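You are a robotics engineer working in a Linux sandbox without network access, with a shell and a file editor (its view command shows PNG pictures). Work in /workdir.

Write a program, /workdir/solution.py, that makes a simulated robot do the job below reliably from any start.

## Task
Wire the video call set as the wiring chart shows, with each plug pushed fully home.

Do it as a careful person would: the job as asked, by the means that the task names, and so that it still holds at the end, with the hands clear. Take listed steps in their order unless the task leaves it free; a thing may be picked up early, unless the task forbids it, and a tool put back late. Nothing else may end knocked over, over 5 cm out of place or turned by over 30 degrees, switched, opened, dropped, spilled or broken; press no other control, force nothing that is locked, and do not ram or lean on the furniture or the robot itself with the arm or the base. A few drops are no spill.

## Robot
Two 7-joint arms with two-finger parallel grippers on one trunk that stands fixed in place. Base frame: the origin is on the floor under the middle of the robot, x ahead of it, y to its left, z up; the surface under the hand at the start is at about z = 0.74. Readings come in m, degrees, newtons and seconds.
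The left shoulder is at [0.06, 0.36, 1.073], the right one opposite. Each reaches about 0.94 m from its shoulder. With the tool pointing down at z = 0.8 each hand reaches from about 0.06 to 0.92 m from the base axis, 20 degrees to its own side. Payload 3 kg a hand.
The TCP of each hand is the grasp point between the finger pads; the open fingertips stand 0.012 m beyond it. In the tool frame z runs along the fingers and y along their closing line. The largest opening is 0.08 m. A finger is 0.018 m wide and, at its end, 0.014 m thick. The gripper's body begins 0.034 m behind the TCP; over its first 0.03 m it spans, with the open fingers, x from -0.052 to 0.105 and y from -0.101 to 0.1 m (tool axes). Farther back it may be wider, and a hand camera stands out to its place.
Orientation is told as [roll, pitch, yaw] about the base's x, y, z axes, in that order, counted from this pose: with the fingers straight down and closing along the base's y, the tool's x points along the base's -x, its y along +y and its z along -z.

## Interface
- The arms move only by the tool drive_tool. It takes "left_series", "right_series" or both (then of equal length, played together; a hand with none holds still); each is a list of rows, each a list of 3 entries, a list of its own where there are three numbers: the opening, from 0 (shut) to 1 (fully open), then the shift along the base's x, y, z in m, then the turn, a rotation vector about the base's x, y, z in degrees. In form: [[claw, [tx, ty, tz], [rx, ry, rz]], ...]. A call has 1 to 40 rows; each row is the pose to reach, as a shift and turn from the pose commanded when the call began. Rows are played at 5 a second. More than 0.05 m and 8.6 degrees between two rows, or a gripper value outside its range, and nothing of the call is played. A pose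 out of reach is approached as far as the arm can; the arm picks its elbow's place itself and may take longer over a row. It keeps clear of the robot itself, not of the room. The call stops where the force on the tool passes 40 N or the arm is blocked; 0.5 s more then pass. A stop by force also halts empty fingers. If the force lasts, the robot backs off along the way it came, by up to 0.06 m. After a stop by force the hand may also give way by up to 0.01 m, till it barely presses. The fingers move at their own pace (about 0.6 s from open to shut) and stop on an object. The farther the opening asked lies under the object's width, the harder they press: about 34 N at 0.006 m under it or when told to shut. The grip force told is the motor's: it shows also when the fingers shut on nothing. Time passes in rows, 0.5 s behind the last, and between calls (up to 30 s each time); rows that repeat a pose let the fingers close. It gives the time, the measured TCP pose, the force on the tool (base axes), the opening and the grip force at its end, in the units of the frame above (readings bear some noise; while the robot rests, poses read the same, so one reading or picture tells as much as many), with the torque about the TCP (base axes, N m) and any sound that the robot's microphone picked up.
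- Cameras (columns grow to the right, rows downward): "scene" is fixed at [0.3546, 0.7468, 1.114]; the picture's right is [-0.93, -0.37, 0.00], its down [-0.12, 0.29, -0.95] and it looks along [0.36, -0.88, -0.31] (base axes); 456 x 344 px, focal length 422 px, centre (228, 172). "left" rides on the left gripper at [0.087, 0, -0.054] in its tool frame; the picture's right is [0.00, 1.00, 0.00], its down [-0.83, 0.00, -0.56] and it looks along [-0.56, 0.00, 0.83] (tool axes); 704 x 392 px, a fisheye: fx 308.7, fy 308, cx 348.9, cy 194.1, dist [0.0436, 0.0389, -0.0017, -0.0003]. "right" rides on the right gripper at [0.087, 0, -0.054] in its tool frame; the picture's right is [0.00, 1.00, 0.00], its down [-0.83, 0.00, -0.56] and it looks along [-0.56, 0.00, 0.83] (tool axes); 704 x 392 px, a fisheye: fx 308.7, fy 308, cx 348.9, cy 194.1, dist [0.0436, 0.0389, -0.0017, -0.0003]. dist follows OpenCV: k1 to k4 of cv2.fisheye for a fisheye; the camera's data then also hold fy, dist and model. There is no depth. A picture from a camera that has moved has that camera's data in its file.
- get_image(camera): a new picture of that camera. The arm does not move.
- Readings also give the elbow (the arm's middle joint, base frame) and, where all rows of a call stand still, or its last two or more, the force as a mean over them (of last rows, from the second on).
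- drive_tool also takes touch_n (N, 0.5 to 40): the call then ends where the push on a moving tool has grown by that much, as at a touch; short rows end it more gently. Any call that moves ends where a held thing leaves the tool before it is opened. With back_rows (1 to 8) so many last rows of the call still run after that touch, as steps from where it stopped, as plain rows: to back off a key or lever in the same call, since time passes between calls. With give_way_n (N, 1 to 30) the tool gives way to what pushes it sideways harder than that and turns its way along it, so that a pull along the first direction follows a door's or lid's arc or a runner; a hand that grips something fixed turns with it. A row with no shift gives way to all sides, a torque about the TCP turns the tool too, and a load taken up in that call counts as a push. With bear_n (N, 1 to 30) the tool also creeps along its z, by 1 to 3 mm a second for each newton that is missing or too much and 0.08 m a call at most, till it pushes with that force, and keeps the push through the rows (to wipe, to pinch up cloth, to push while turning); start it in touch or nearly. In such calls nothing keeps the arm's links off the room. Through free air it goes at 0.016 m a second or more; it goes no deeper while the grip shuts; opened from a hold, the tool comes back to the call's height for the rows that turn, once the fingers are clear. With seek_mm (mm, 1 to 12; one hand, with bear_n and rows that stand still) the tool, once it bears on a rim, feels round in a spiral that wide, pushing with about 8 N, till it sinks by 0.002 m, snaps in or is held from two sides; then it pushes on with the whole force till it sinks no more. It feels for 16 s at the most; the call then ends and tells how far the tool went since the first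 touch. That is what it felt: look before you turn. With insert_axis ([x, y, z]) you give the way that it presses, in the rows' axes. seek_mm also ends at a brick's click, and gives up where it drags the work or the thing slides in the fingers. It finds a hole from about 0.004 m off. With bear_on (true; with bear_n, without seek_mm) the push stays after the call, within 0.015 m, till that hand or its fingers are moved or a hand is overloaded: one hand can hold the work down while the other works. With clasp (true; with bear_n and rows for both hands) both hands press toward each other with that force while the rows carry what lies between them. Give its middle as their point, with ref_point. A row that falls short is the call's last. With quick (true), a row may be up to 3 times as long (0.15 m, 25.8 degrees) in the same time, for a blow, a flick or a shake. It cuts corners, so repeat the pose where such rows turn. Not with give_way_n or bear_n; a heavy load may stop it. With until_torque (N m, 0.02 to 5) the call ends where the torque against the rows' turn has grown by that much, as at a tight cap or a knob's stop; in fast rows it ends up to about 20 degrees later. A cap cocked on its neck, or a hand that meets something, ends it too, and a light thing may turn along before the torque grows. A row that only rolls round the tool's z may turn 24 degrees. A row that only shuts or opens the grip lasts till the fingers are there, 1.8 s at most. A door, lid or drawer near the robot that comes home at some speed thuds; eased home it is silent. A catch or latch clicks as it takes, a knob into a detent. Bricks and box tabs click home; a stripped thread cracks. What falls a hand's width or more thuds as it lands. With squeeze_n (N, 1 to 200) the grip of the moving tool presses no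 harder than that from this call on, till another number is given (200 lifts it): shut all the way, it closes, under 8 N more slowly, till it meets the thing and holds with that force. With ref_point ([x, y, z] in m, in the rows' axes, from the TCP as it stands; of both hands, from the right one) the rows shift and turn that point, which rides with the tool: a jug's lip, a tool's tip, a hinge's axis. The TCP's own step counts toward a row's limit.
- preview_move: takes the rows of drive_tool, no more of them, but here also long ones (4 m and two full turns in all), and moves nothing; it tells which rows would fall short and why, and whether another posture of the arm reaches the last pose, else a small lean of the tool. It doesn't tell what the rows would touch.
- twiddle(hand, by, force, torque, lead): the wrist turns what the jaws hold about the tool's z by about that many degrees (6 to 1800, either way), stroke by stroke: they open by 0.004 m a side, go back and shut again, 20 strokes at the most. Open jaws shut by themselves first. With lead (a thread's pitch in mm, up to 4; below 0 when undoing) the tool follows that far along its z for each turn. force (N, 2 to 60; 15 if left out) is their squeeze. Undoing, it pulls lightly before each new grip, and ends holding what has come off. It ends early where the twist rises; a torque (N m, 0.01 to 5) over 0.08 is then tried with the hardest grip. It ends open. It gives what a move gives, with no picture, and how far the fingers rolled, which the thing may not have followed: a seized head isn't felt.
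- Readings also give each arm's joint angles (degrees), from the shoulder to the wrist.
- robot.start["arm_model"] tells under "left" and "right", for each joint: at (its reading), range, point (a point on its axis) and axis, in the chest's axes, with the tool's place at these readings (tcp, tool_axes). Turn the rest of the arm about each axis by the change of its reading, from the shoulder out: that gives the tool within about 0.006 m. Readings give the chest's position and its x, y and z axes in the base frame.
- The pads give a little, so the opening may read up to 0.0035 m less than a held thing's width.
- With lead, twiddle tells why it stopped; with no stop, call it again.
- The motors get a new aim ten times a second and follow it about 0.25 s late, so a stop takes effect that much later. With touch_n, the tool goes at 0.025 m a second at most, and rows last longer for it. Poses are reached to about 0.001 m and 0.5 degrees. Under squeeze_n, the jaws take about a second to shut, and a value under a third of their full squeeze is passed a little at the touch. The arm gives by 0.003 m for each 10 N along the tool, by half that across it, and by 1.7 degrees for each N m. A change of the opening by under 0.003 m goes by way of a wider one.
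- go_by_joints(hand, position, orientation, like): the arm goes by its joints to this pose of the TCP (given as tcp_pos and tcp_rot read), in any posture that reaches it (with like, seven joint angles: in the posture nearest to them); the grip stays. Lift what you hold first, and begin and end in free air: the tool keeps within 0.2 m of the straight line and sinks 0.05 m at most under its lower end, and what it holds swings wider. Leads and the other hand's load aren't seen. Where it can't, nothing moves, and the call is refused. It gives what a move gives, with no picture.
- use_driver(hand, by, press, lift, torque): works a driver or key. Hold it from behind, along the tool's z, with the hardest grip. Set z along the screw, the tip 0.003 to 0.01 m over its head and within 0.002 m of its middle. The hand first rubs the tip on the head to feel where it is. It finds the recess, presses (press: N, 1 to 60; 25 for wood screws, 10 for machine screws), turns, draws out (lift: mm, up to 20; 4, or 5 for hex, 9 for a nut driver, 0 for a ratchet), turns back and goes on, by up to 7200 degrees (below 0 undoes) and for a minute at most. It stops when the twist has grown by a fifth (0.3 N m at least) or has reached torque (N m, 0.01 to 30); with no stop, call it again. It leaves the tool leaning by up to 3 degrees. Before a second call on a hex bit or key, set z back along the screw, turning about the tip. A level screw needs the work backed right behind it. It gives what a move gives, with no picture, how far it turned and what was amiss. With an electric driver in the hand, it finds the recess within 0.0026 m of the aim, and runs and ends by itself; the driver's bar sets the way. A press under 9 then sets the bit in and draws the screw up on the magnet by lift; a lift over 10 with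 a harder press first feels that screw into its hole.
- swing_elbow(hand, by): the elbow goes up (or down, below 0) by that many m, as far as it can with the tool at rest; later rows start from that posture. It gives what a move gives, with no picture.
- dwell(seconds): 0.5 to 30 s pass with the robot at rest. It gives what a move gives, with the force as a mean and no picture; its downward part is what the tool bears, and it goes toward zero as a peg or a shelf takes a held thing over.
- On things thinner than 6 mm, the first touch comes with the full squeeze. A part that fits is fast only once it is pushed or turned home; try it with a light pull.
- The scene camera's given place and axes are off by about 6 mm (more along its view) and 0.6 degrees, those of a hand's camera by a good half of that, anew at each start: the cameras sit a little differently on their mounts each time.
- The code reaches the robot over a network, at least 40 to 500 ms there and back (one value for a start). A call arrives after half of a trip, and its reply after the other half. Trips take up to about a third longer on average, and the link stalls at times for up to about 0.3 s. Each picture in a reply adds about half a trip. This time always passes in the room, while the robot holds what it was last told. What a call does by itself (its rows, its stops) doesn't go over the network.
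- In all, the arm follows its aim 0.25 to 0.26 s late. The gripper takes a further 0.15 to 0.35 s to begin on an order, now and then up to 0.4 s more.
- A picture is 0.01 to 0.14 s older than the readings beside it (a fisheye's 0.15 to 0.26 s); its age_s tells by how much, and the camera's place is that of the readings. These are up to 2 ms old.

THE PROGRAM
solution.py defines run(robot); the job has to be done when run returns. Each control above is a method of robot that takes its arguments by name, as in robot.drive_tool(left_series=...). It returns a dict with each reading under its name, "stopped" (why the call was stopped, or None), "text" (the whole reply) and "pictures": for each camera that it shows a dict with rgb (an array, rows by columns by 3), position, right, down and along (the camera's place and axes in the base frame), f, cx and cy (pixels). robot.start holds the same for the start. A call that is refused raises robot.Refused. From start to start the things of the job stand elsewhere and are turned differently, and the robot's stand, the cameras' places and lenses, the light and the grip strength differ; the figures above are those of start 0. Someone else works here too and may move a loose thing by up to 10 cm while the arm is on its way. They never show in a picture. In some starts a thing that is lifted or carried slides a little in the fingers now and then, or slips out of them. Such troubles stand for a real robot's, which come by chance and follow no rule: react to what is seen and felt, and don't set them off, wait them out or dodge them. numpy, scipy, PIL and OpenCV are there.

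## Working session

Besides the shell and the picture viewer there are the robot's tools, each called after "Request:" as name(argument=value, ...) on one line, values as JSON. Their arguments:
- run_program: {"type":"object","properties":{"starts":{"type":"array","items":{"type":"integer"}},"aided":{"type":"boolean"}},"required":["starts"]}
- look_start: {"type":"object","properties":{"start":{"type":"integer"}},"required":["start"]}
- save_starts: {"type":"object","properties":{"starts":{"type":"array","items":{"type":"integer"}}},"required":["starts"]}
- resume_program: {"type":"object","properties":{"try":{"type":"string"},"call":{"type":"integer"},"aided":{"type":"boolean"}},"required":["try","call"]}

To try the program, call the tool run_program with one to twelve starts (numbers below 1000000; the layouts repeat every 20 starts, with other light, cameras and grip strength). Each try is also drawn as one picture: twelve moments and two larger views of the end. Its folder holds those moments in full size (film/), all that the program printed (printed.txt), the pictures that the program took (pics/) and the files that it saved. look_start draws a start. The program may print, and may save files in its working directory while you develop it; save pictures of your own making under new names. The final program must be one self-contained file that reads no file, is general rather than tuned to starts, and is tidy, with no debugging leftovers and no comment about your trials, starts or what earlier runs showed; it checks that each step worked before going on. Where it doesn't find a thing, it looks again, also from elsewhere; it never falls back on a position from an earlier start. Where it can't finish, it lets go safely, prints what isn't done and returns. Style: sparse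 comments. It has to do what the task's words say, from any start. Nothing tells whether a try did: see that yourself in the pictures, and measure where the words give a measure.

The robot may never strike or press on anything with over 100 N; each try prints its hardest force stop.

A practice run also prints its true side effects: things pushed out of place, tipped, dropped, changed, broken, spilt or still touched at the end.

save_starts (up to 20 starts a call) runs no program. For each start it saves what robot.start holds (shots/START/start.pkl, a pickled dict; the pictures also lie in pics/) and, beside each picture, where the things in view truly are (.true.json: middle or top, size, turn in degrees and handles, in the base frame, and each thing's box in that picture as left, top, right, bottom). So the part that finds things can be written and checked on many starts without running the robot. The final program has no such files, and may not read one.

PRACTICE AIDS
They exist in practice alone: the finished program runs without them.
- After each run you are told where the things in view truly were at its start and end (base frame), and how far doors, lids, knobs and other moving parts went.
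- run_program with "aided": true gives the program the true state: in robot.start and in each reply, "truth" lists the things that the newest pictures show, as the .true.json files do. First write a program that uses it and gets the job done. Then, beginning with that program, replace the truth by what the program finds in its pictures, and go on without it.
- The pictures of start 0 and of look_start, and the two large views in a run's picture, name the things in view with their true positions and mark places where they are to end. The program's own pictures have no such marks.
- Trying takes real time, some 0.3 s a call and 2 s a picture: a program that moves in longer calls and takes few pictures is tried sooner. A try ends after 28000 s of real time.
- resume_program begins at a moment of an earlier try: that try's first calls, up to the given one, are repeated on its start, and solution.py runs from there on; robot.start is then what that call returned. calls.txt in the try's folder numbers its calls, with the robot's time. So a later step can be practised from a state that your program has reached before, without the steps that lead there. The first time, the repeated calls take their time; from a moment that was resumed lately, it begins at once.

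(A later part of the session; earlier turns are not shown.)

```bash
cd /workdir && md5sum solution.py sol_final1.py && wc -l solution.py src/*.py
```

```text
c61b3481a1c5f48a8073d54f195a3ad5  solution.py
c61b3481a1c5f48a8073d54f195a3ad5  sol_final1.py
  1339 solution.py
   375 src/a_base.py
   158 src/b_calib.py
   258 src/c_sight.py
   103 src/d_grasp.py
    85 src/dev.py
   445 src/e_job.py
  2763 total
```

```bash
cd /workdir && cat src/a_base.py
```

```text
"""Wire the video call set as its wiring chart shows.

Work is done in the bench frame: origin on the table under the hub's middle socket,
x into the devices, y to the left, z up. Angles of a hand are (yaw, roll, pitch) in degrees.
"""
from collections import Counter, namedtuple
from contextlib import suppress
from functools import cached_property, lru_cache
from itertools import product

import cv2
import numpy as np
from scipy import ndimage
from scipy.optimize import least_squares, minimize
from scipy.spatial.transform import Rotation

# Lead: its socket on the hub, its socket on the other device.
CHART = {
    "black": ("hub VIDEO", "monitor VIDEO"),
    "green": ("hub SOUND", "speakerphone IN"),
    "red": ("hub USB 2", "camera USB"),
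    "yellow": ("hub NET", "router NET 1"),
    "white": ("hub DC", "power DC"),
}
COLOURS = list(CHART)
WIRED = {name for pair in CHART.values() for name in pair}

Socket = namedtuple("Socket", "y width height round shade")
SOCKETS = {
    "monitor VIDEO": Socket(0.357, 0.0150, 0.0055, False, 0.15),
    "speakerphone IN": Socket(0.239, 0.0044, 0.0044, True, 0.45),
    "speakerphone OUT": Socket(0.195, 0.0044, 0.0044, True, 0.45),
    "hub VIDEO": Socket(0.110, 0.0150, 0.0055, False, 1.0),
    "hub MIC": Socket(0.072, 0.0044, 0.0044, True, 1.0),
    "hub SOUND": Socket(0.036, 0.0044, 0.0044, True, 1.0),
    "hub USB 1": Socket(0.0, 0.0130, 0.0055, False, 1.0),
    "hub USB 2": Socket(-0.036, 0.0130, 0.0055, False, 1.0),
    "hub NET": Socket(-0.072, 0.0127, 0.0090, False, 1.0),
    "hub DC": Socket(-0.108, 0.0064, 0.0064, True, 1.0),
    "camera USB": Socket(-0.193, 0.0130, 0.0055, False, 0.15),
    "router NET 1": Socket(-0.277, 0.0127, 0.0090, False, 0.3),
    "router NET 2": Socket(-0.319, 0.0127, 0.0090, False, 0.3),
    "power DC": Socket(-0.403, 0.0064, 0.0064, True, 0.9),
}
SOCKET_Z = 0.026
TABLE_Z = 0.74

# Solids behind the front faces as (least x, least y, greatest y, height).
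OBSTACLES = np.array([
    (0.0, -0.433, 0.422, 0.052),      # cases
    (0.022, -0.220, -0.166, 0.125),   # conference camera's head
    (0.052, 0.245, 0.470, 0.240),     # screen
    (0.060, -0.335, -0.260, 0.175),   # aerials
    (0.110, -0.400, 0.400, 0.320),    # chart
])

Shape = namedtuple("Shape", "width height round tip tip_width")
SHAPES = {
    "black": Shape(0.021, 0.012, False, 0.009, 0.014),
    "green": Shape(0.012, 0.012, True, 0.014, 0.0035),
    "red": Shape(0.017, 0.012, False, 0.009, 0.012),
    "yellow": Shape(0.015, 0.013, False, 0.013, 0.0117),
    "white": Shape(0.013, 0.013, True, 0.010, 0.0055),
}
BODY, BOOT, CABLE = 0.032, 0.012, 0.0046
LEAD = 0.526  # between the middles of a lead's plugs

OPENING = 0.08
UPRIGHT = (0.0, 0.0, 0.0)
TOOL_DOWN = np.diag([-1.0, 1.0, -1.0])
CAMERA_PLACE = np.array([0.087, 0.0, -0.054])
CAMERA_AXES = np.array([[0, 1, 0], [-0.8268, 0, -0.5625], [-0.5625, 0, 0.8268]])


class Setback(Exception):
    """A step did not work and has to be planned anew."""


def turn(angles):
    return Rotation.from_euler("ZXY", angles, degrees=True).as_matrix()


def angles_of(matrix, near_yaw=0.0):
    angles = Rotation.from_matrix(matrix).as_euler("ZXY", degrees=True)
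    angles[0] = near_yaw + wrap(angles[0] - near_yaw)
    return angles


def wrap(degrees):
    return (degrees + 180) % 360 - 180


def heading(yaw):
    return np.array([np.cos(np.radians(yaw)), np.sin(np.radians(yaw)), 0.0])


def yaw_of(way):
    return np.degrees(np.arctan2(way[1], way[0]))


def at_height(point, z):
    return np.array([point[0], point[1], z])


def lattice(*axes):
    return np.stack(np.meshgrid(*axes, indexing="ij"), -1)


def span(half, step):
    count = int(round(half / step))
    return np.arange(-count, count + 1) * step


def clearance(place, angles, opening):
    """The gap between a hand in this pose and the devices."""
    parts = [lattice([-0.009, 0.009], [-opening / 2 - thick, opening / 2 + thick], [z])
             for thick, z in ((0.014, -0.012), (0.026, 0.022), (0.032, 0.034))]
    parts += [lattice([-0.018, 0.018], span(0.1, 0.005), [0.034]),
              lattice([-0.03, 0.03], span(0.1, 0.025), [0.07]),
              lattice([0.052], span(0.04, 0.02), [0.042, 0.082]),
              lattice([-0.115, -0.09, -0.06], [-0.03, 0.03], [0.046, 0.09]),
              lattice([-0.05, 0.0, 0.05], span(0.05, 0.025), [0.12, 0.2, 0.28])]
    x, y, z = (place + np.concatenate([part.reshape(-1, 3) for part in parts]) @ turn(angles).T).T[..., None]
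    front, right, left, top = OBSTACLES.T
    return np.max([front - x, right - y, y - left, z - top], axis=0).min()


class Bench:
    """Where the devices, their sockets and the table's edges are."""

    def __init__(self):
        self.origin = np.array([0.0, 0.0, TABLE_Z])
        self.yaw = 0.0
        self.sockets = {name: np.array([0.0, s.y, SOCKET_Z]) for name, s in SOCKETS.items()}
        self.front, self.left, self.right = -np.inf, np.inf, -np.inf

    @property
    def axes(self):
        return turn([self.yaw, 0, 0])

    @property
    def has_edges(self):
        return np.isfinite(self.front)

    def holds(self, points, margin):
        x, y = points[..., 0], points[..., 1]
        return (x > self.front + margin) & (y < self.left - margin) & (y > self.right + margin)


class View:
    """A hand camera's picture with the tool's pose at that time."""

    def __init__(self, hand, picture):
        self.hand, self.bench = hand, hand.bench
        self.rgb = picture["rgb"].astype(np.float32)
        self.focal = np.array([picture["f"], picture["fy"]])
        self.centre = np.array([picture["cx"], picture["cy"]])
        self.bend = np.r_[np.asarray(picture["dist"])[::-1], 1.0]
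        self.tool = hand.base_pose()
        self.place()

    def place(self):
        bench, mount = self.bench, self.hand.mount
        self.tcp = (self.tool[0] - bench.origin) @ bench.axes
        self.turn = bench.axes.T @ self.tool[1]
        axes = CAMERA_AXES @ (self.turn @ TOOL_DOWN).T
        self.eye = self.tcp + self.turn @ TOOL_DOWN @ CAMERA_PLACE + mount[:3] @ axes
        self.axes = Rotation.from_rotvec(mount[3:]).as_matrix() @ axes

    def project(self, points):
        local = (np.asarray(points) - self.eye) @ self.axes.T
        radius = np.hypot(local[..., 0], local[..., 1]) + 1e-12
        angle = np.arctan2(radius, local[..., 2])
        scale = angle * np.polyval(self.bend, angle ** 2) / radius
        return self.centre + self.focal * local[..., :2] * scale[..., None]

    def on_table(self, pixels):
        flat = (np.asarray(pixels, float) - self.centre) / self.focal
        bent = angle = np.linalg.norm(flat, axis=-1, keepdims=True) + 1e-12
        for _ in range(10):
            angle = bent / np.polyval(self.bend, angle ** 2)
        rays = np.concatenate([flat * np.sin(angle) / bent, np.cos(angle)], -1) @ self.axes
        return self.eye - rays * self.eye[2] / np.minimum(rays[..., 2:], -1e-3)

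    @cached_property
    def scores(self):
        return colour_scores(self)

    def sample(self, points):
        pixels = self.project(points).astype(np.float32)
        return cv2.remap(self.rgb, pixels, None, cv2.INTER_CUBIC).clip(0, 255)

    def shows(self, points, margin=0.002):
        """Which points lie in the picture and are not behind the hand's own fingers."""
        pixels = self.project(points)
        size = np.array(self.rgb.shape[1::-1])
        seen = ((pixels > 4) & (pixels < size - 5)).all(-1)
        seen &= np.linalg.norm(pixels - self.centre, axis=-1) < 0.49 * size[0]
        tool = self.turn @ TOOL_DOWN
        eye = (self.eye - self.tcp) @ tool
        rays = (np.asarray(points) - self.eye) @ tool
        for x in (0.0095, 0.003, -0.003, -0.0095):
            share = (x - eye[0]) / np.minimum(rays[..., 0], -1e-6)
            out = abs(eye[1] + share * rays[..., 1]) - self.tool[2] / 2
            z = eye[2] + share * rays[..., 2]
            thick = np.interp(z, [-0.022, -0.005], [0.027, 0.015]) + margin
            finger = (out > -margin) & (out < thick) & (z < 0.012 + margin)
            seen &= (share > 1) | ~(finger | (z < -0.03))
        return seen


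class Hand:
    """One arm, moved in the bench frame."""

    def __init__(self, rig, name, side):
        self.rig, self.bench, self.name, self.side = rig, rig.bench, name, side
        self.shoulder = np.add(rig.reply["chest position"], rig.reply["arm_model"][name]["point"][0])
        self.mount = np.zeros(6)
        self.easy_posture = self.read("joint angles").tolist()
        self.opening = OPENING
        self.yaw = 0.0
        self.aim = self.base_pose()[:2]

    def read(self, what):
        return np.array(self.rig.reply[f"{self.name}_{what}"], float)

    def base_pose(self):
        matrix = Rotation.from_euler("xyz", self.read("tcp_rot"), degrees=True).as_matrix()
        return self.read("tcp_pos"), matrix, self.gap

    @property
    def gap(self):
        return float(self.read("finger_gap"))

    @property
    def place(self):
        return (self.read("tcp_pos") - self.bench.origin) @ self.bench.axes

    @property
    def angles(self):
        return angles_of(self.bench.axes.T @ self.base_pose()[1], self.yaw)

    def path(self, waypoints, step, twist=7.5):
        """Base-frame poses, one a row, from the commanded pose through the waypoints."""
        axes = self.bench.axes
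        last = np.r_[(self.aim[0] - self.bench.origin) @ axes, angles_of(axes.T @ self.aim[1], self.yaw)]
        poses = []
        for place, angles in waypoints:
            change = np.r_[place, angles] - last
            count = max(np.linalg.norm(change[:3]) / step, abs(change[3:]).sum() / twist, 1)
            for share in np.linspace(0, 1, int(np.ceil(count)) + 1)[1:]:
                pose = last + share * change
                poses.append((self.bench.origin + axes @ pose[:3], axes @ turn(pose[3:]), pose[3]))
            last = last + change
        return poses

    def rows(self, poses):
        claw = float(np.clip(self.opening / OPENING, 0, 1))
        rows, last = [], np.zeros(3)
        for place, matrix, _ in poses:
            short = Rotation.from_matrix(matrix @ self.aim[1].T).as_rotvec(degrees=True)
            last = short if np.linalg.norm(short - last) < 180 else short * (1 - 360 / np.linalg.norm(short))
            rows.append([claw, (place - self.aim[0]).tolist(), last.tolist()])
        return rows

    def follow(self, poses, interrupted):
        """Keep track of the commanded pose after a call; tell whether its end was reached."""
        place, matrix, _ = self.base_pose()
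        misses = [np.linalg.norm(place - p) + 0.1 * np.linalg.norm(matrix - m) for p, m, _ in poses]
        self.yaw = poses[int(np.argmin(misses))][2]
        goal, goal_matrix, _ = poses[-1]
        share = 1.0 if interrupted or misses[-1] > 0.006 else 0.4
        error = Rotation.from_matrix(matrix @ goal_matrix.T).as_rotvec()
        self.aim = (goal + share * (place - goal), Rotation.from_rotvec(share * error).as_matrix() @ goal_matrix)
        return misses[-1] < 0.012

    def reaches(self, *waypoints):
        rows = self.rows(self.path(waypoints, 0.2, 45))
        return "short" not in self.rig.robot.preview_move(**{self.name + "_series": rows})["text"]

    def move(self, *waypoints, **options):
        return self.rig.drive({self: waypoints}, **options)

    def route(self, place, angles, height):
        """Waypoints up, across and down, as far back from the devices as the hand needs."""
        start, tilt = self.place, self.angles
        first, last = (at_height(point, max(point[2], height)) for point in (start, place))
        for back in (0.0, -0.07, -0.11, -0.16):
            ends = [np.r_[min(point[0], back), point[1:], turned] for point, turned in ((first, tilt), (last, angles))]
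            if all(clearance(pose[:3], pose[3:], OPENING) > 0.015 for pose in np.linspace(*ends, 25)):
                break
        points = [np.r_[start, tilt], np.r_[first, tilt], *ends, np.r_[last, angles], np.r_[place, angles]]
        kept = [new for old, new in zip(points, points[1:]) if not np.allclose(old, new)] or points[-1:]
        return [(pose[:3], pose[3:]) for pose in kept for _ in range(2)][:-1]

    def travel(self, place, angles, height=0.09, **options):
        if not self.move(*self.route(place, angles, height), **options):
            raise Setback(self.rig.reply["stopped"] or f"the {self.name} hand fell short")

    def go(self, place, angles):
        """Bring the empty hand to a pose, first unwinding an arm whose shoulder or wrist has turned over."""
        joints = self.read("joint angles")
        if abs(joints[[0, 4]]).max() > 100 or joints[5] < -15:
            self.unwind()
        if np.linalg.norm(self.place - place) > 0.02 or abs(self.angles - angles).max() > 3:
            self.travel(place, angles)

    def unwind(self):
        free = np.array([-0.3, self.side * 0.3, 0.32])
        if not self.move(*self.route(free, UPRIGHT, 0.09)):
            self.move(*self.route(free, self.angles, 0.09))
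        if self.rig.reply["stopped"]:
            raise Setback(self.rig.reply["stopped"])
        position = (self.bench.origin + self.bench.axes @ free).tolist()
        with suppress(self.rig.robot.Refused):
            self.rig.note(self.rig.robot.go_by_joints(hand=self.name, position=position, orientation=[0, 0, 0],
                                                      like=self.easy_posture))
            self.aim, self.yaw = self.base_pose()[:2], 0.0

    def raise_elbow(self):
        for _ in range(3):
            if abs(self.read("joint angles")[2]) > 20:
                self.rig.note(self.rig.robot.swing_elbow(hand=self.name, by=0.2))

    def settle(self, place, angles, within=0.0006):
        for _ in range(3):
            if abs(self.place - place).max() < within:
                break
            self.move((place, angles))

    def grip(self, opening):
        self.opening = opening
        self.rig.play({self: [(*self.aim, self.yaw)] * 3})

    def press(self):
        """Feel the held plug into the socket ahead and push till it goes no farther."""
        way = self.bench.axes[:, 0].tolist()
        self.rig.play({self: [(*self.aim, self.yaw)] * 11}, insert_axis=way, bear_n=18, seek_mm=4)

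    def look(self):
        return View(self, self.rig.robot.get_image(camera=self.name)["pictures"][self.name])


class Rig:
    """The robot's two hands and its latest readings."""

    def __init__(self, robot):
        self.robot, self.reply = robot, robot.start
        self.bench = Bench()
        self.heard = Counter()
        self.left, self.right = self.hands = Hand(self, "left", 1), Hand(self, "right", -1)

    def other(self, hand):
        return self.right if hand is self.left else self.left

    def note(self, reply):
        self.reply = reply
        for sound in ("snap", "pop"):
            self.heard[sound] += str(reply.get("heard", "")).count(sound)

    def play(self, paths, **options):
        series = {hand.name + "_series": hand.rows(poses) for hand, poses in paths.items()}
        self.note(self.robot.drive_tool(**series, **options))
        stopped = bool(self.reply["stopped"])
        reached = [hand.follow(poses, stopped or "bear_n" in options) for hand, poses in paths.items()]
        return all(reached) and not stopped

    def drive(self, waypoints, step=0.04, **options):
        """Move hands through their waypoints; tell whether they got to the end."""
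        paths = {hand: hand.path(points, step) for hand, points in waypoints.items()}
        count = max(map(len, paths.values())) + 1
        paths = {hand: poses + poses[-1:] * (count - len(poses)) for hand, poses in paths.items()}
        size = int(np.ceil(count / np.ceil(count / 22)))
        return all(self.play({hand: poses[i:i + size] for hand, poses in paths.items()}, **options)
                   for i in range(0, count, size))
```

```bash
cd /workdir && cat src/d_grasp.py
```

```text
Grasp = namedtuple("Grasp", "cost kind place angles width leeway")
HOLD_BACK = 0.003
PLAY = 0.009
COMB_Z = 0.0137


def seated(bench, colour, name, skew=0.0):
    return Plug(colour, bench.sockets[name] - BODY / 2 * heading(skew), turn([skew, 0, 0]))


def home_pose(socket):
    """The hand's pose with a plug home, leaning back as far as it must to clear the devices."""
    place = socket + [-BODY / 2 - HOLD_BACK, 0, 0.009]
    lean = next((lean for lean in (-12, -15, -18) if clearance(place, [0, 0, lean], 0.03) > 0.004), -21)
    return place, np.array([0.0, 0.0, lean])


def finger_depth(angles, opening):
    """How far under the TCP the fingers' lowest corner is."""
    reach = opening / 2 + 0.014
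    return -(lattice([-0.009, 0.009], [-reach, reach], [-0.012]) @ turn(angles)[2]).min()


def is_square(gap, width, flat):
    return (-0.0019 if flat else -0.0032) < gap - width < 0.0005


def plan_grasps(plug, table, heights, lean):
    """Ways to take hold of a plug. Only the kind "inserting" is fit to push it into a socket."""
    shape = plug.shape
    deepest = max(plug.place[2] - shape.height / 2 - 0.0015, 0.0)
    highest = deepest + (shape.height / 2 - 0.0005 if shape.round else shape.height - 0.0045)
    holds = []
    for back in (HOLD_BACK, 0.007, -0.002) if plug.score else ():
        place = plug.point([-back, 0, 0])
        extra = 40 * abs(back - HOLD_BACK)
        if lean is not None and back > 0:
            limit = min(highest, deepest + 0.0068)
            holds += [(extra, "inserting", place, yaw, lean, shape.width, deepest, limit)
                      for yaw in (plug.yaw - 360, plug.yaw, plug.yaw + 360) if abs(yaw) < 255]
        holds += [(2 + extra, "body", place, wrap(plug.yaw + flip), 0, shape.width, deepest, highest)
                  for flip in (0, 180)]
    for count, (place, yaw) in enumerate(table.cable(plug, 0.17)[2:]):
        holds += [(3.5 + 0.06 * count, "cable", place, wrap(yaw + flip), 0, CABLE, 0.0, 0.0021) for flip in (0, 180)]

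    grasps = []
    for cost, kind, place, yaw, pitch, width, lowest, limit in holds:
        axes, reach = turn([yaw, 0, 0]), (width + PLAY) / 2 + 0.014
        spine = place + lattice(span(0.011, 0.001), [0.0], [0.0]) @ axes.T
        if (abs(yaw) > 135 and not pitch) or table.read(table.layer(plug.colour), spine).mean() < 0.8:
            continue
        soles = [lattice(span(0.009 + margin, 0.001), np.arange(width / 2 + 0.001, reach + margin, 0.001), [0.0])
                 for margin in (0.0025, 0.008)]
        under, around = [np.array([table.read(heights, place + sole * [1, side, 1] @ axes.T).ravel()
                                   for side in (1, -1)]) for sole in soles]
        floor = max(np.percentile(under, 93, axis=1).max() - 0.001, lowest)
        for roll, rise in product((0, 2, -2, 4, -4, 5, -5, 6, -6, 8, -8), (0.0, 0.001, 0.002, 0.003)):
            angles = np.array([yaw, roll, pitch], float)
            z = floor + rise + 0.0008 + finger_depth(angles, width + PLAY)
            tips = z - 0.012 * turn(angles)[2, 2]
            tcp = at_height(place - axes[:, 1] * (z - place[2]) * np.tan(np.radians(roll)), z)
            if tips <= limit and clearance(tcp, angles, width + PLAY) > 0.002:
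                awkward = 150 * (tips - lowest) + abs(roll) / 20 + 500 * around.mean() + max(abs(yaw) - 100, 0) / 120
                grasps.append(Grasp(cost + awkward, kind, tcp, angles, width, limit - tips + 0.0015))
                break
    return grasps


def free_spot(plug, grip, goal, table, heights, anchors):
    """Where to bring the grip so that the plug, trailing behind it, lands in a clear place near the goal."""
    clutter = ndimage.gaussian_filter(heights, 0.018 / table.step)
    spots = table.points[::5, ::5, :2].reshape(-1, 2)
    spots = spots[table.bench.holds(spots, 0.06) & (spots[:, 0] < -0.11)]
    tow, moves, ways = (grip - plug.place)[:2], spots - grip[:2], plug.place[:2] - spots
    trail, distances = np.linalg.norm(tow) + plug.overhang, np.linalg.norm(ways, axis=1) + 1e-6
    landings = spots + ways * (trail / distances)[:, None]
    cost = 10 * ((landings - goal[:2]) ** 2).sum(1) + 400 * table.read(clutter, landings) + (distances < trail + 0.04)
    cost += 100 * abs(landings[:, 0] - landings[:, 0].clip(table.bench.front + 0.06, -0.11))
    cost += 15 * (np.linalg.norm(moves, axis=1) * np.linalg.norm(tow) - moves @ tow)
    for anchor in anchors:
        cost += 200 * (np.linalg.norm(spots - anchor[:2] + [0.05, 0], axis=1) + trail - (LEAD - 0.07)).clip(0)
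    return at_height(spots[cost.argmin()], 0.0)


def comb_stroke(socket, side, table, heights):
    """A fingertip's way from beside a seated plug out along its cable, then outward in an arc about it.

    The arc narrows by as much cable as winds on the finger, so that the plug is not pulled.
    """
    sole = lattice(span(0.014, 0.002), span(0.019, 0.002), [0.0])
    starts = [np.array([-0.06, socket[1] - side * aside, COMB_Z]) for aside in np.arange(0.035, 0.09, 0.01)]
    start = min(starts, key=lambda spot: table.read(heights, spot + sole).max())
    boot = at_height(socket - [BODY + BOOT, 0, 0], COMB_Z)
    arc = [boot - radius * heading(-side * angle) for radius, angle in np.linspace((0.132, -12), (0.113, 64), 6)]
    return [start, *arc]


def curve(*controls):
    share = np.linspace(0, 1, 40)[:, None]
    return sum(weight * share ** i * (1 - share) ** (3 - i) * at_height(point, 0)
               for i, (weight, point) in enumerate(zip((1, 3, 3, 1), controls)))
```

```bash
cd /workdir && cat src/e_job.py
```

```text
# A task without a socket only lays the plug down near its goal.
Task = namedtuple("Task", "plug socket goal")


def lead_of(name):
    return next(colour for colour in CHART if name in CHART[colour])


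def side_of(colour):
    return int(np.sign(SOCKETS[CHART[colour][1]].y))


def viewing_pose(plug):
    return np.array([min(plug.place[0] + 0.03, -0.05), plug.place[1], 0.12]), UPRIGHT


class Job:
    """Plug in the leads' outer ends, so that none can slide off the table. Comb the left leads apart from
    the right ones, so that their loops cannot hook. Plug in the hub ends, then look at and push every plug.
    """

    def __init__(self, robot):
        self.rig = Rig(robot)
        self.bench = self.rig.bench
        self.plugged, self.doubtful, self.checked = set(), set(), set()
        self.combings = 0
        self.tries = Counter()          # by lead and socket
        self.failed_grasps = Counter()  # by lead, socket and kind of grasp
        self.failed_looks = Counter()   # by lead
        self.failed_checks = Counter()  # by socket

    def hands_for(self, *places):
        def stretch(hand):
            shoulder = (hand.shoulder - self.bench.origin) @ self.bench.axes
            return max(np.linalg.norm(place - shoulder) for place in places)
        return sorted(self.rig.hands, key=stretch)

    def send(self, hand, place, angles):
        """Bring an empty hand to a pose, with the other one out of its way."""
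        idle = self.rig.other(hand)
        idle.go(*rest_pose(idle))
        hand.opening = OPENING
        hand.go(place, angles)

    def survey(self, spread):
        poses = {hand: ([-0.13, hand.side * spread, 0.28], [0, 0, 20]) for hand in self.rig.hands}
        self.rig.drive({hand: hand.route(*pose, 0.1) for hand, pose in poses.items()})
        for hand, pose in poses.items():
            hand.go(*pose)
            hand.raise_elbow()
        views = [hand.look() for hand in self.rig.hands]
        if not self.bench.has_edges:
            measure_table(self.bench, views)
        return TableMap(views)

    def fixed_plugs(self, colour):
        return [seated(self.bench, colour, name) for name in CHART[colour] if name in self.plugged]

    def seen_plugs(self, table, colour):
        taken = [image for end in self.fixed_plugs(colour) for image in table.images_of(end.place)]
        return [plug for plug in table.plugs(colour) if plug.score > 0.66 and plug.place[0] < 0
                and not any(np.linalg.norm(plug.place - image) < 0.035 for image in taken)]

    def loose_plugs(self, table, colour):
        """The lead's free plugs; one that is hidden is guessed from the cable and has no score."""
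        fixed = self.fixed_plugs(colour)
        plugs = self.seen_plugs(table, colour) if len(fixed) < 2 else []
        if len(fixed + plugs) == 1:
            plugs += filter(None, [table.far_end((fixed + plugs)[0])])
        return plugs[:2 - len(fixed)]

    def grasps(self, task, table):
        plug = task.plug
        lean = home_pose(self.bench.sockets[task.socket])[1][2] if task.socket else None
        grasps = plan_grasps(plug, table, table.heights(plug.colour, self.plugged), lean)
        grasps = [grasp._replace(cost=grasp.cost + 1.5 * self.failed_grasps[plug.colour, task.socket, grasp.kind])
                  for grasp in grasps]
        return sorted(grasps, key=lambda grasp: grasp.cost)

    def upset(self, task, table, loose):
        """How much plugging this plug in now would hinder the rest of the work."""
        plug, socket = task.plug, self.bench.sockets[task.socket]
        cable = [plug.place] + [place for place, _ in table.cable(plug, 0.25)]
        mate = next((end for end in loose if end.colour == plug.colour and end is not plug), None)
        if mate:
            course = curve(socket, socket - [0.2, 0, 0], (plug.place + mate.place) / 2, mate.place)
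            pull = np.linalg.norm(np.diff(course, axis=0), axis=1).sum() + BOOT - LEAD
            cost = max(10 * pull, -30 * pull) + 3 * self.bench.holds(np.array([plug.place, mate.place]), 0.05).all()
        else:
            course = curve(socket, socket - [0.15, 0, 0], cable[len(cable) // 2], cable[-1])
            cost = 5 - 25 * abs(socket[1]) + 3 * self.bench.holds(plug.place, 0.05)
        for other in loose:
            if other.colour != plug.colour:
                cost += 3 * np.exp(-(np.linalg.norm(course - other.place, axis=1).min() / 0.04) ** 2)
        covered = (table.read(table.layer(plug.colour), cable) < 0.4).sum()
        return cost + 0.7 * min(covered, 3) + 25 * task.socket.startswith("hub")

    def next_task(self, table, loose):
        ranked = []
        for colour in CHART:
            plugs = sorted((plug for plug in loose if plug.colour == colour), key=lambda plug: plug.place[1])
            names = sorted(set(CHART[colour]) - self.plugged, key=lambda name: SOCKETS[name].y)
            for plug, name in zip(plugs, names):
                wish = [-0.17, SOCKETS[name].y, 0] - plug.place
                task = Task(plug, name, plug.place + (wish.clip(-0.05, 0.05) if len(names) == 2 else wish))
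                rank = self.upset(task, table, loose)
                if plug.score and plug.place[0] > -0.055 and len(names) == 2 and self.tries[colour, None] < 4:
                    task, rank = Task(plug, None, plug.place), -5
                if self.tries[colour, task.socket] < 20:
                    effort = min([grasp.cost for grasp in self.grasps(task, table)] + [7])
                    ranked.append((rank + effort + 2 * max(self.tries[colour, task.socket] - 2, 0), task))
        return min(ranked, key=lambda entry: entry[0])[1] if ranked else None

    def combing_hands(self, loose):
        """The hands that are to draw free ends back out of the other side's half."""
        if self.combings >= 3 or any(outer not in self.plugged for _, outer in CHART.values()):
            return []
        looped = {side_of(colour) for colour in CHART if CHART[colour][0] in self.plugged}
        astray = {side_of(plug.colour) for plug in loose if side_of(plug.colour) * plug.place[1] < -0.05} - looped
        sides = {1, -1} - looped if astray and not self.combings else astray
        return [hand for hand in self.rig.hands if hand.side in sides]

    def comb(self, hands, table):
        """Hook each side's cables with shut fingertips and draw them outward."""
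        self.combings += 1
        heights, approaches, strokes = table.heights(None, self.plugged), {}, {}
        for hand in hands:
            sockets = [self.bench.sockets[name] for name in self.plugged if hand.side * SOCKETS[name].y > 0]
            innermost = min(sockets, key=lambda socket: abs(socket[1]))
            spots = comb_stroke(innermost, hand.side, table, heights)
            approaches[hand] = hand.route(at_height(spots[0], 0.045), UPRIGHT, 0.09)
            strokes[hand] = [(spot, UPRIGHT) for spot in spots]
            hand.opening = 0.002
        self.rig.drive(approaches)
        for hand, stroke in strokes.items():
            if not hand.move(stroke[0], touch_n=3, step=0.005) and hand.place[2] > COMB_Z + 0.002:
                raise Setback("the fingers met something beside the leads")
        self.rig.drive(strokes, touch_n=7, step=0.005)
        for hand in hands:
            hand.move((hand.place + [0.008, -0.055 * hand.side, 0.012], UPRIGHT), step=0.012)

    def assign(self, task):
        """The hand for a task. A plug out of reach of the hand at its socket is first brought nearer."""
        plug = task.plug
        if task.socket and plug.score:
            home = home_pose(self.bench.sockets[task.socket])
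            for hand in self.hands_for(plug.place, home[0]):
                if hand.reaches(viewing_pose(plug), (home[0] + [0.012, 0, 0], home[1])):
                    return hand, task
            task = Task(plug, None, task.goal + [0, 0.07 * np.sign(home[0][1] - plug.place[1]), 0])
        return self.hands_for(plug.place)[0], task

    def examine(self, hand, rough, overview):
        """Look at a plug from near by; return it, a map of its surroundings and the views."""
        place, angles = viewing_pose(rough)
        views = []
        for aside in (0.06, 0.0):
            self.send(hand, place + [0, hand.side * aside, 0], angles)
            views.insert(0, hand.look())
        table = TableMap(views[:1] + overview.views)
        near = [plug for plug in self.seen_plugs(table, rough.colour)
                if np.linalg.norm(plug.place - rough.place) < (0.04 if rough.score else 0.08)]
        if rough.score and not near:
            self.failed_looks[rough.colour] += 1
            if self.failed_looks[rough.colour] % 3:
                raise Setback(f"the {rough.colour} plug is no longer where it was seen")
        plug = locate(near[0], views) if near else Plug(rough.colour, rough.place, rough.axes, 0.0, rough.overhang)
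        return plug, TableMap(table.views, max(plug.place[2] - 0.002, 0.005)), views

    def choose_grasp(self, hand, task, table):
        """The best grasp within the range of this hand's wrist, if there is one."""
        grasps = [grasp for grasp in self.grasps(task, table) if hand.side * grasp.angles[0] < 140]
        grasps.sort(key=lambda grasp: grasp.cost + abs(hand.side * grasp.angles[0] + 50) / 400)
        for grasp in grasps[:12]:
            poses = (grasp.place + [0, 0, 0.05], grasp.angles), (grasp.place, grasp.angles)
            if grasp.cost < 8 and hand.reaches(*poses):
                return grasp
        return None

    def perform(self, task, overview):
        """Plug the plug in or, if it cannot be held fit for that, leave it lying better."""
        colour = task.plug.colour
        direct = colour, task.socket, "inserting"
        self.tries[colour, task.socket] += 1
        hand, task = self.assign(task)
        plug, table, views = self.examine(hand, task.plug, overview)
        grasp = self.choose_grasp(hand, task._replace(plug=plug), table)
        if not grasp:
            self.rake(hand, plug, table)
            return
        try:
            plug, askew = self.take(hand, plug, grasp, views)
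            grip = hand.place, hand.angles
            if grasp.kind != "inserting":
                self.failed_grasps[direct] //= 3
            elif abs(askew) > 55:
                self.failed_grasps[direct] += 2
            elif not askew:
                if self.insert(hand, plug, task.socket):
                    return
                self.failed_grasps[direct] += 1
            self.lay_down(hand, plug, grip, askew, task.goal, table)
        except Setback:
            self.failed_grasps[colour, task.socket, grasp.kind] += 1
            raise

    def rake(self, hand, plug, table):
        """Draw a plug that cannot be gripped away from the devices with the fingertips."""
        heights = table.heights(plug.colour, self.plugged)
        lane = lattice(np.arange(-0.07, 0.02, 0.003), span(0.018, 0.003), [0.0])
        spots = [plug.place + [plug.shape.width / 2, 0, 0]] + [place for place, _ in table.cable(plug, 0.15)]
        x, y, _ = min(spots, key=lambda spot: table.read(heights, spot + lane).max() > 0.02)
        x = min(x + 0.008, -0.017)
        angles = [0, 0, np.interp(x, [-0.09, -0.017], [-10, -24])]
        hand.opening = 0.004
        hand.travel([x, y, 0.055], angles)
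        touched = not hand.move(([x, y, 0.0018 + finger_depth(angles, 0.004)], angles), touch_n=3, step=0.004)
        z = hand.place[2]
        if z < 0.037:
            end = [max(x - 0.075, self.bench.front + 0.09), y, z - finger_depth(angles, 0.004) + 0.0134]
            hand.move((end, [0, 0, -10]), step=0.005, **({"bear_n": 4} if touched else {"touch_n": 6}))
        hand.move((at_height(hand.place, 0.08), hand.angles))

    def take(self, hand, plug, grasp, views):
        """Grip the plug after a last look; return where it lies and how far it is rolled between the pads."""
        hand.opening = grasp.width + PLAY
        hand.travel(grasp.place + [0, 0, 0.05], grasp.angles)
        place, angles = grasp.place, grasp.angles
        if grasp.kind != "cable":
            views = views + [hand.look()]
            exact = fit_plug(plug, views, [0.003, 0.003, 0.002, 5, 4, 4])
            if exact.score < plug.score - 0.25:
                raise Setback(f"the {plug.colour} plug is no longer where it was seen")
            place = place + (exact.place - plug.place) * [1, 1, 0]
            angles = angles + [wrap(exact.yaw - plug.yaw), 0, 0]
            plug = exact
        hand.settle(place + [0, 0, 0.028], angles, 0.001)
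        hand.move((place, angles), touch_n=4, step=0.005)
        if hand.place[2] > place[2] + grasp.leeway:
            raise Setback(f"the fingers met something beside the {plug.colour} lead")
        hand.grip(0.0)
        flat = grasp.kind != "cable" and not plug.shape.round
        if is_square(hand.gap, grasp.width, flat):
            return plug, 0.0
        tilted = rolled(plug, hand.gap, views) if flat else None
        if not tilted or tilted.score < plug.score - 0.03:
            raise Setback(f"the fingers did not close on the {plug.colour} lead alone")
        roll = angles_of(tilted.axes)[1] * (heading(angles[0]) @ heading(plug.yaw))
        if hand.gap > grasp.width:
            self.grip_rolled(hand, tilted, roll)
        if hand.gap < plug.shape.height - 0.003:
            raise Setback(f"the {plug.colour} plug rolled out of the fingers")
        if abs(roll) < 50 and is_square(hand.gap, grasp.width, flat):
            return tilted, 0.0
        if abs(roll) < 50 and hand.gap < grasp.width:
            return tilted, -np.copysign(50, roll)
        return tilted, roll - hand.angles[1]

    def grip_rolled(self, hand, plug, roll):
        """Grip a plug that does not lie flat anew, with the hand rolled its way."""
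        yaw, _, pitch = hand.angles
        angles, opening = np.array([yaw, np.clip(roll, -18, 18), pitch]), hand.gap + PLAY
        up = turn(angles * [1, 1, 0])[:, 2]
        middle = at_height(hand.place, plug.place[2])
        place = middle + up * (finger_depth(angles, opening) + 0.0012 - middle[2]) / up[2]
        if clearance(place, angles, opening) > 0.01:
            hand.grip(opening)
            hand.move((place, angles), touch_n=4)
            hand.grip(0.0)

    def lay_down(self, hand, plug, grip, askew, goal, table):
        """Lay the held lead's plug where it is easy to grip. A kink that keeps it from lying flat is bent back."""
        place, (yaw, _, pitch) = grip
        trace = table.cable(plug, 0.13) if askew else []
        if trace:
            pivot, course = trace[-1]
            against = np.sign(course - plug.yaw)
            goal = pivot + 0.75 * turn([15 * against, 0, 0]) @ (plug.place - pivot)
        anchors = [end.place for end in self.fixed_plugs(plug.colour)]
        spot = free_spot(plug, place, goal, table, table.heights(plug.colour, self.plugged), anchors)
        if trace:
            yaw += wrap(yaw_of(spot - pivot) - plug.yaw) + against * abs(askew) / 2
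        elif np.linalg.norm(place - plug.place) < 0.025:
            yaw -= np.clip(plug.yaw / 3, -30, 30)
        else:
            yaw += wrap(2 * (yaw_of(plug.place - spot) - yaw)) / 2 * 0.7
        for swing, share in product((1, 0.7, 0.4, 0), (1, 0.7, 0.4, 0)):
            angles = [grip[1][0] + swing * (yaw - grip[1][0]), share * np.clip(-askew, -28, 28), pitch]
            pose = at_height(spot, 0.03), angles
            upright = turn(angles)[0, 2] < 0.33 and hand.side * angles[0] < 150
            if upright and clearance(*pose, OPENING) > 0.01 and hand.reaches(pose):
                break
        lowest = max(0.017, 0.1 * abs(turn(angles)[2, 1]) - 0.018)
        hand.travel(at_height(spot, lowest + 0.028), angles, height=0.055, step=0.02)
        hand.move((at_height(spot, lowest), angles), touch_n=3, step=0.005)
        hand.grip(hand.gap + 0.012)

    def insert(self, hand, plug, name):
        """Push the held plug into the socket; tell whether it snapped home."""
        shape, socket = plug.shape, self.bench.sockets[name]
        held = plug.within(hand.place, hand.angles)
        pitch = angles_of(held.axes)[2] - angles_of(plug.axes)[2] / 2
        held = Plug(plug.colour, held.place * [1, 0, 1], turn([0, 0, pitch]))  # the pads centre and square it
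        angles = angles_of(held.axes.T)
        home = socket - turn(angles) @ held.point([BODY / 2, 0, 0])
        if angles[2] < -32 or clearance(home, angles, shape.width + PLAY) < 0.001:
            return False
        mouth = home - [shape.tip + 0.005, 0, 0]
        hand.travel([-0.095, socket[1], 0.05], angles, height=0.06, step=0.02)
        if not hand.move((mouth - [0.025, 0, -0.008], angles), (mouth - [0.012, 0, 0], angles), step=0.02):
            raise Setback(f"the {plug.colour} plug did not get to {name}")
        if hand.move((mouth, angles), touch_n=5, step=0.005):
            hand.settle(mouth, angles)
        self.doubtful.add(name)
        snaps = self.rig.heard["snap"]
        hand.press()
        if self.rig.heard["snap"] > snaps and hand.place[0] > home[0] - 0.008:
            self.plugged.add(name)
        else:
            hand.move(([mouth[0] - 0.01, *hand.place[1:]], hand.angles), step=0.005)
        if hand.gap > shape.width / 2:
            self.doubtful.discard(name)
        return name in self.plugged

    def let_go(self, hand):
        """Set down whatever still hangs in the fingers, open them a little and lift clear."""
        if hand.opening == 0 and hand.gap > 0.001:
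            if hand.place[2] > 0.028 and not self.at_socket(hand):
                place = np.r_[min(hand.place[0], -0.15), hand.place[1], 0.05]
                angles = [hand.angles[0], 0, -10]
                hand.move((place, angles), step=0.02)
                hand.move((at_height(place, 0.017), angles), touch_n=3, step=0.005)
            hand.grip(hand.gap + 0.008)
        if hand.place[2] < 0.07:
            hand.move((at_height(hand.place, 0.085), hand.angles), step=0.02)
            hand.grip(OPENING)

    def at_socket(self, hand):
        return any(np.linalg.norm(hand.place - home_pose(self.bench.sockets[name])[0]) < 0.015 for name in WIRED)

    def check(self, name, push):
        try:
            if self.failed_checks[name] < 3:
                self.inspect(name, push)
        except (Setback, self.rig.robot.Refused):
            self.failed_checks[name] += 1
            raise
        self.failed_checks[name] = 0

    def inspect(self, name, push):
        """See whether the socket's plug is there; push it home if asked to or if it stands out."""
        home = seated(self.bench, lead_of(name), name)
        hand = self.hands_for(home.place)[0]
        self.send(hand, [-0.07, home.place[1] + 0.03 * hand.side, 0.11], [90 * hand.side, 0, 0])
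        views = [hand.look()]
        for skew in (0, 18, -18):
            plug = fit_plug(seated(self.bench, home.colour, name, skew), views, [0.006, 0.001, 0.0003, 3, 1, 1])
            offset = plug.place - home.place
            if there := plug.score > 0.65 and -plug.shape.tip - 0.002 < offset[0] < 0.015:
                break
        if not there or offset[0] < -0.003:
            self.plugged.discard(name)
        if there and (push or name not in self.plugged or abs(plug.yaw) > 8):
            self.push_home(hand, name, offset, plug.yaw)
            self.let_go(hand)

    def push_home(self, hand, name, offset, skew):
        width = SHAPES[lead_of(name)].width
        home, angles = home_pose(self.bench.sockets[name])
        place = home + [min(offset[0], 0.0) - 0.002, 0, 0]
        over, turned = place + [0, 1.2 * offset[1], 0], angles + [skew, 0, 0]
        while clearance(over, turned, width + PLAY) < 0.002 and turned[2] > -26:
            turned[2] -= 2
        hand.opening = width + (0.008 if self.failed_checks[name] % 2 else 0.006)
        hand.travel(over + [-0.006, 0, 0.03], turned)
        hand.move((over, turned), touch_n=4, step=0.005)
        if hand.place[2] > place[2] + 0.003:
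            raise Setback(f"the fingers met something beside the plug at {name}")
        hand.settle(at_height(place, hand.place[2]), angles, 0.001)
        hand.grip(0.0)
        if hand.gap < width - 0.003:
            self.plugged.discard(name)
            return
        snaps, level = self.rig.heard["snap"], hand.place[2]
        hand.press()
        if self.rig.heard["snap"] > snaps or hand.place[0] > home[0] - 0.006:
            self.plugged.add(name)
            hand.move(([hand.place[0] + 0.001, home[1], level], angles))

    def step(self):
        """Do the next thing; tell whether there was one."""
        if self.rig.heard.pop("pop", 0):
            self.doubtful |= self.plugged
            self.checked.clear()
        if self.doubtful:
            name = min(self.doubtful, key=lambda name: SOCKETS[name].y)
            self.check(name, push=False)
            self.doubtful.remove(name)
            return True
        for spread in (0.28, 0.18, 0.4) if self.plugged != WIRED else ():
            table = self.survey(spread)
            loose = [plug for colour in CHART for plug in self.loose_plugs(table, colour)]
            if hands := self.combing_hands(loose):
                self.checked.clear()
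                self.comb(hands, table)
                return True
            if task := self.next_task(table, loose):
                self.checked.clear()
                self.perform(task, table)
                return True
        unchecked = [name for name in reversed(SOCKETS) if name in WIRED - self.checked]
        for name in unchecked:
            self.check(name, push=True)
            self.checked.add(name)
        return bool(unchecked)

    def work(self):
        calibrate(self.rig)
        for _ in range(160):
            try:
                if not self.step():
                    return
            except (Setback, self.rig.robot.Refused) as setback:
                print(f"Setback: {setback}")
            for hand in self.rig.hands:
                self.let_go(hand)

    def finish(self):
        for hand in self.rig.hands:
            self.let_go(hand)
            if self.bench.has_edges:
                hand.move(*hand.route(*rest_pose(hand), 0.09))
        missing = [f"{colour} lead at {name}" for colour in CHART for name in CHART[colour] if name not in self.plugged]
        print("Not done: " + ", ".join(missing) if missing else "All five leads are wired as the chart shows.")


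def run(robot):
    job = Job(robot)
    try:
        job.work()
    except (Setback, robot.Refused) as trouble:
        print(f"Stopped: {trouble}")
    job.finish()
```

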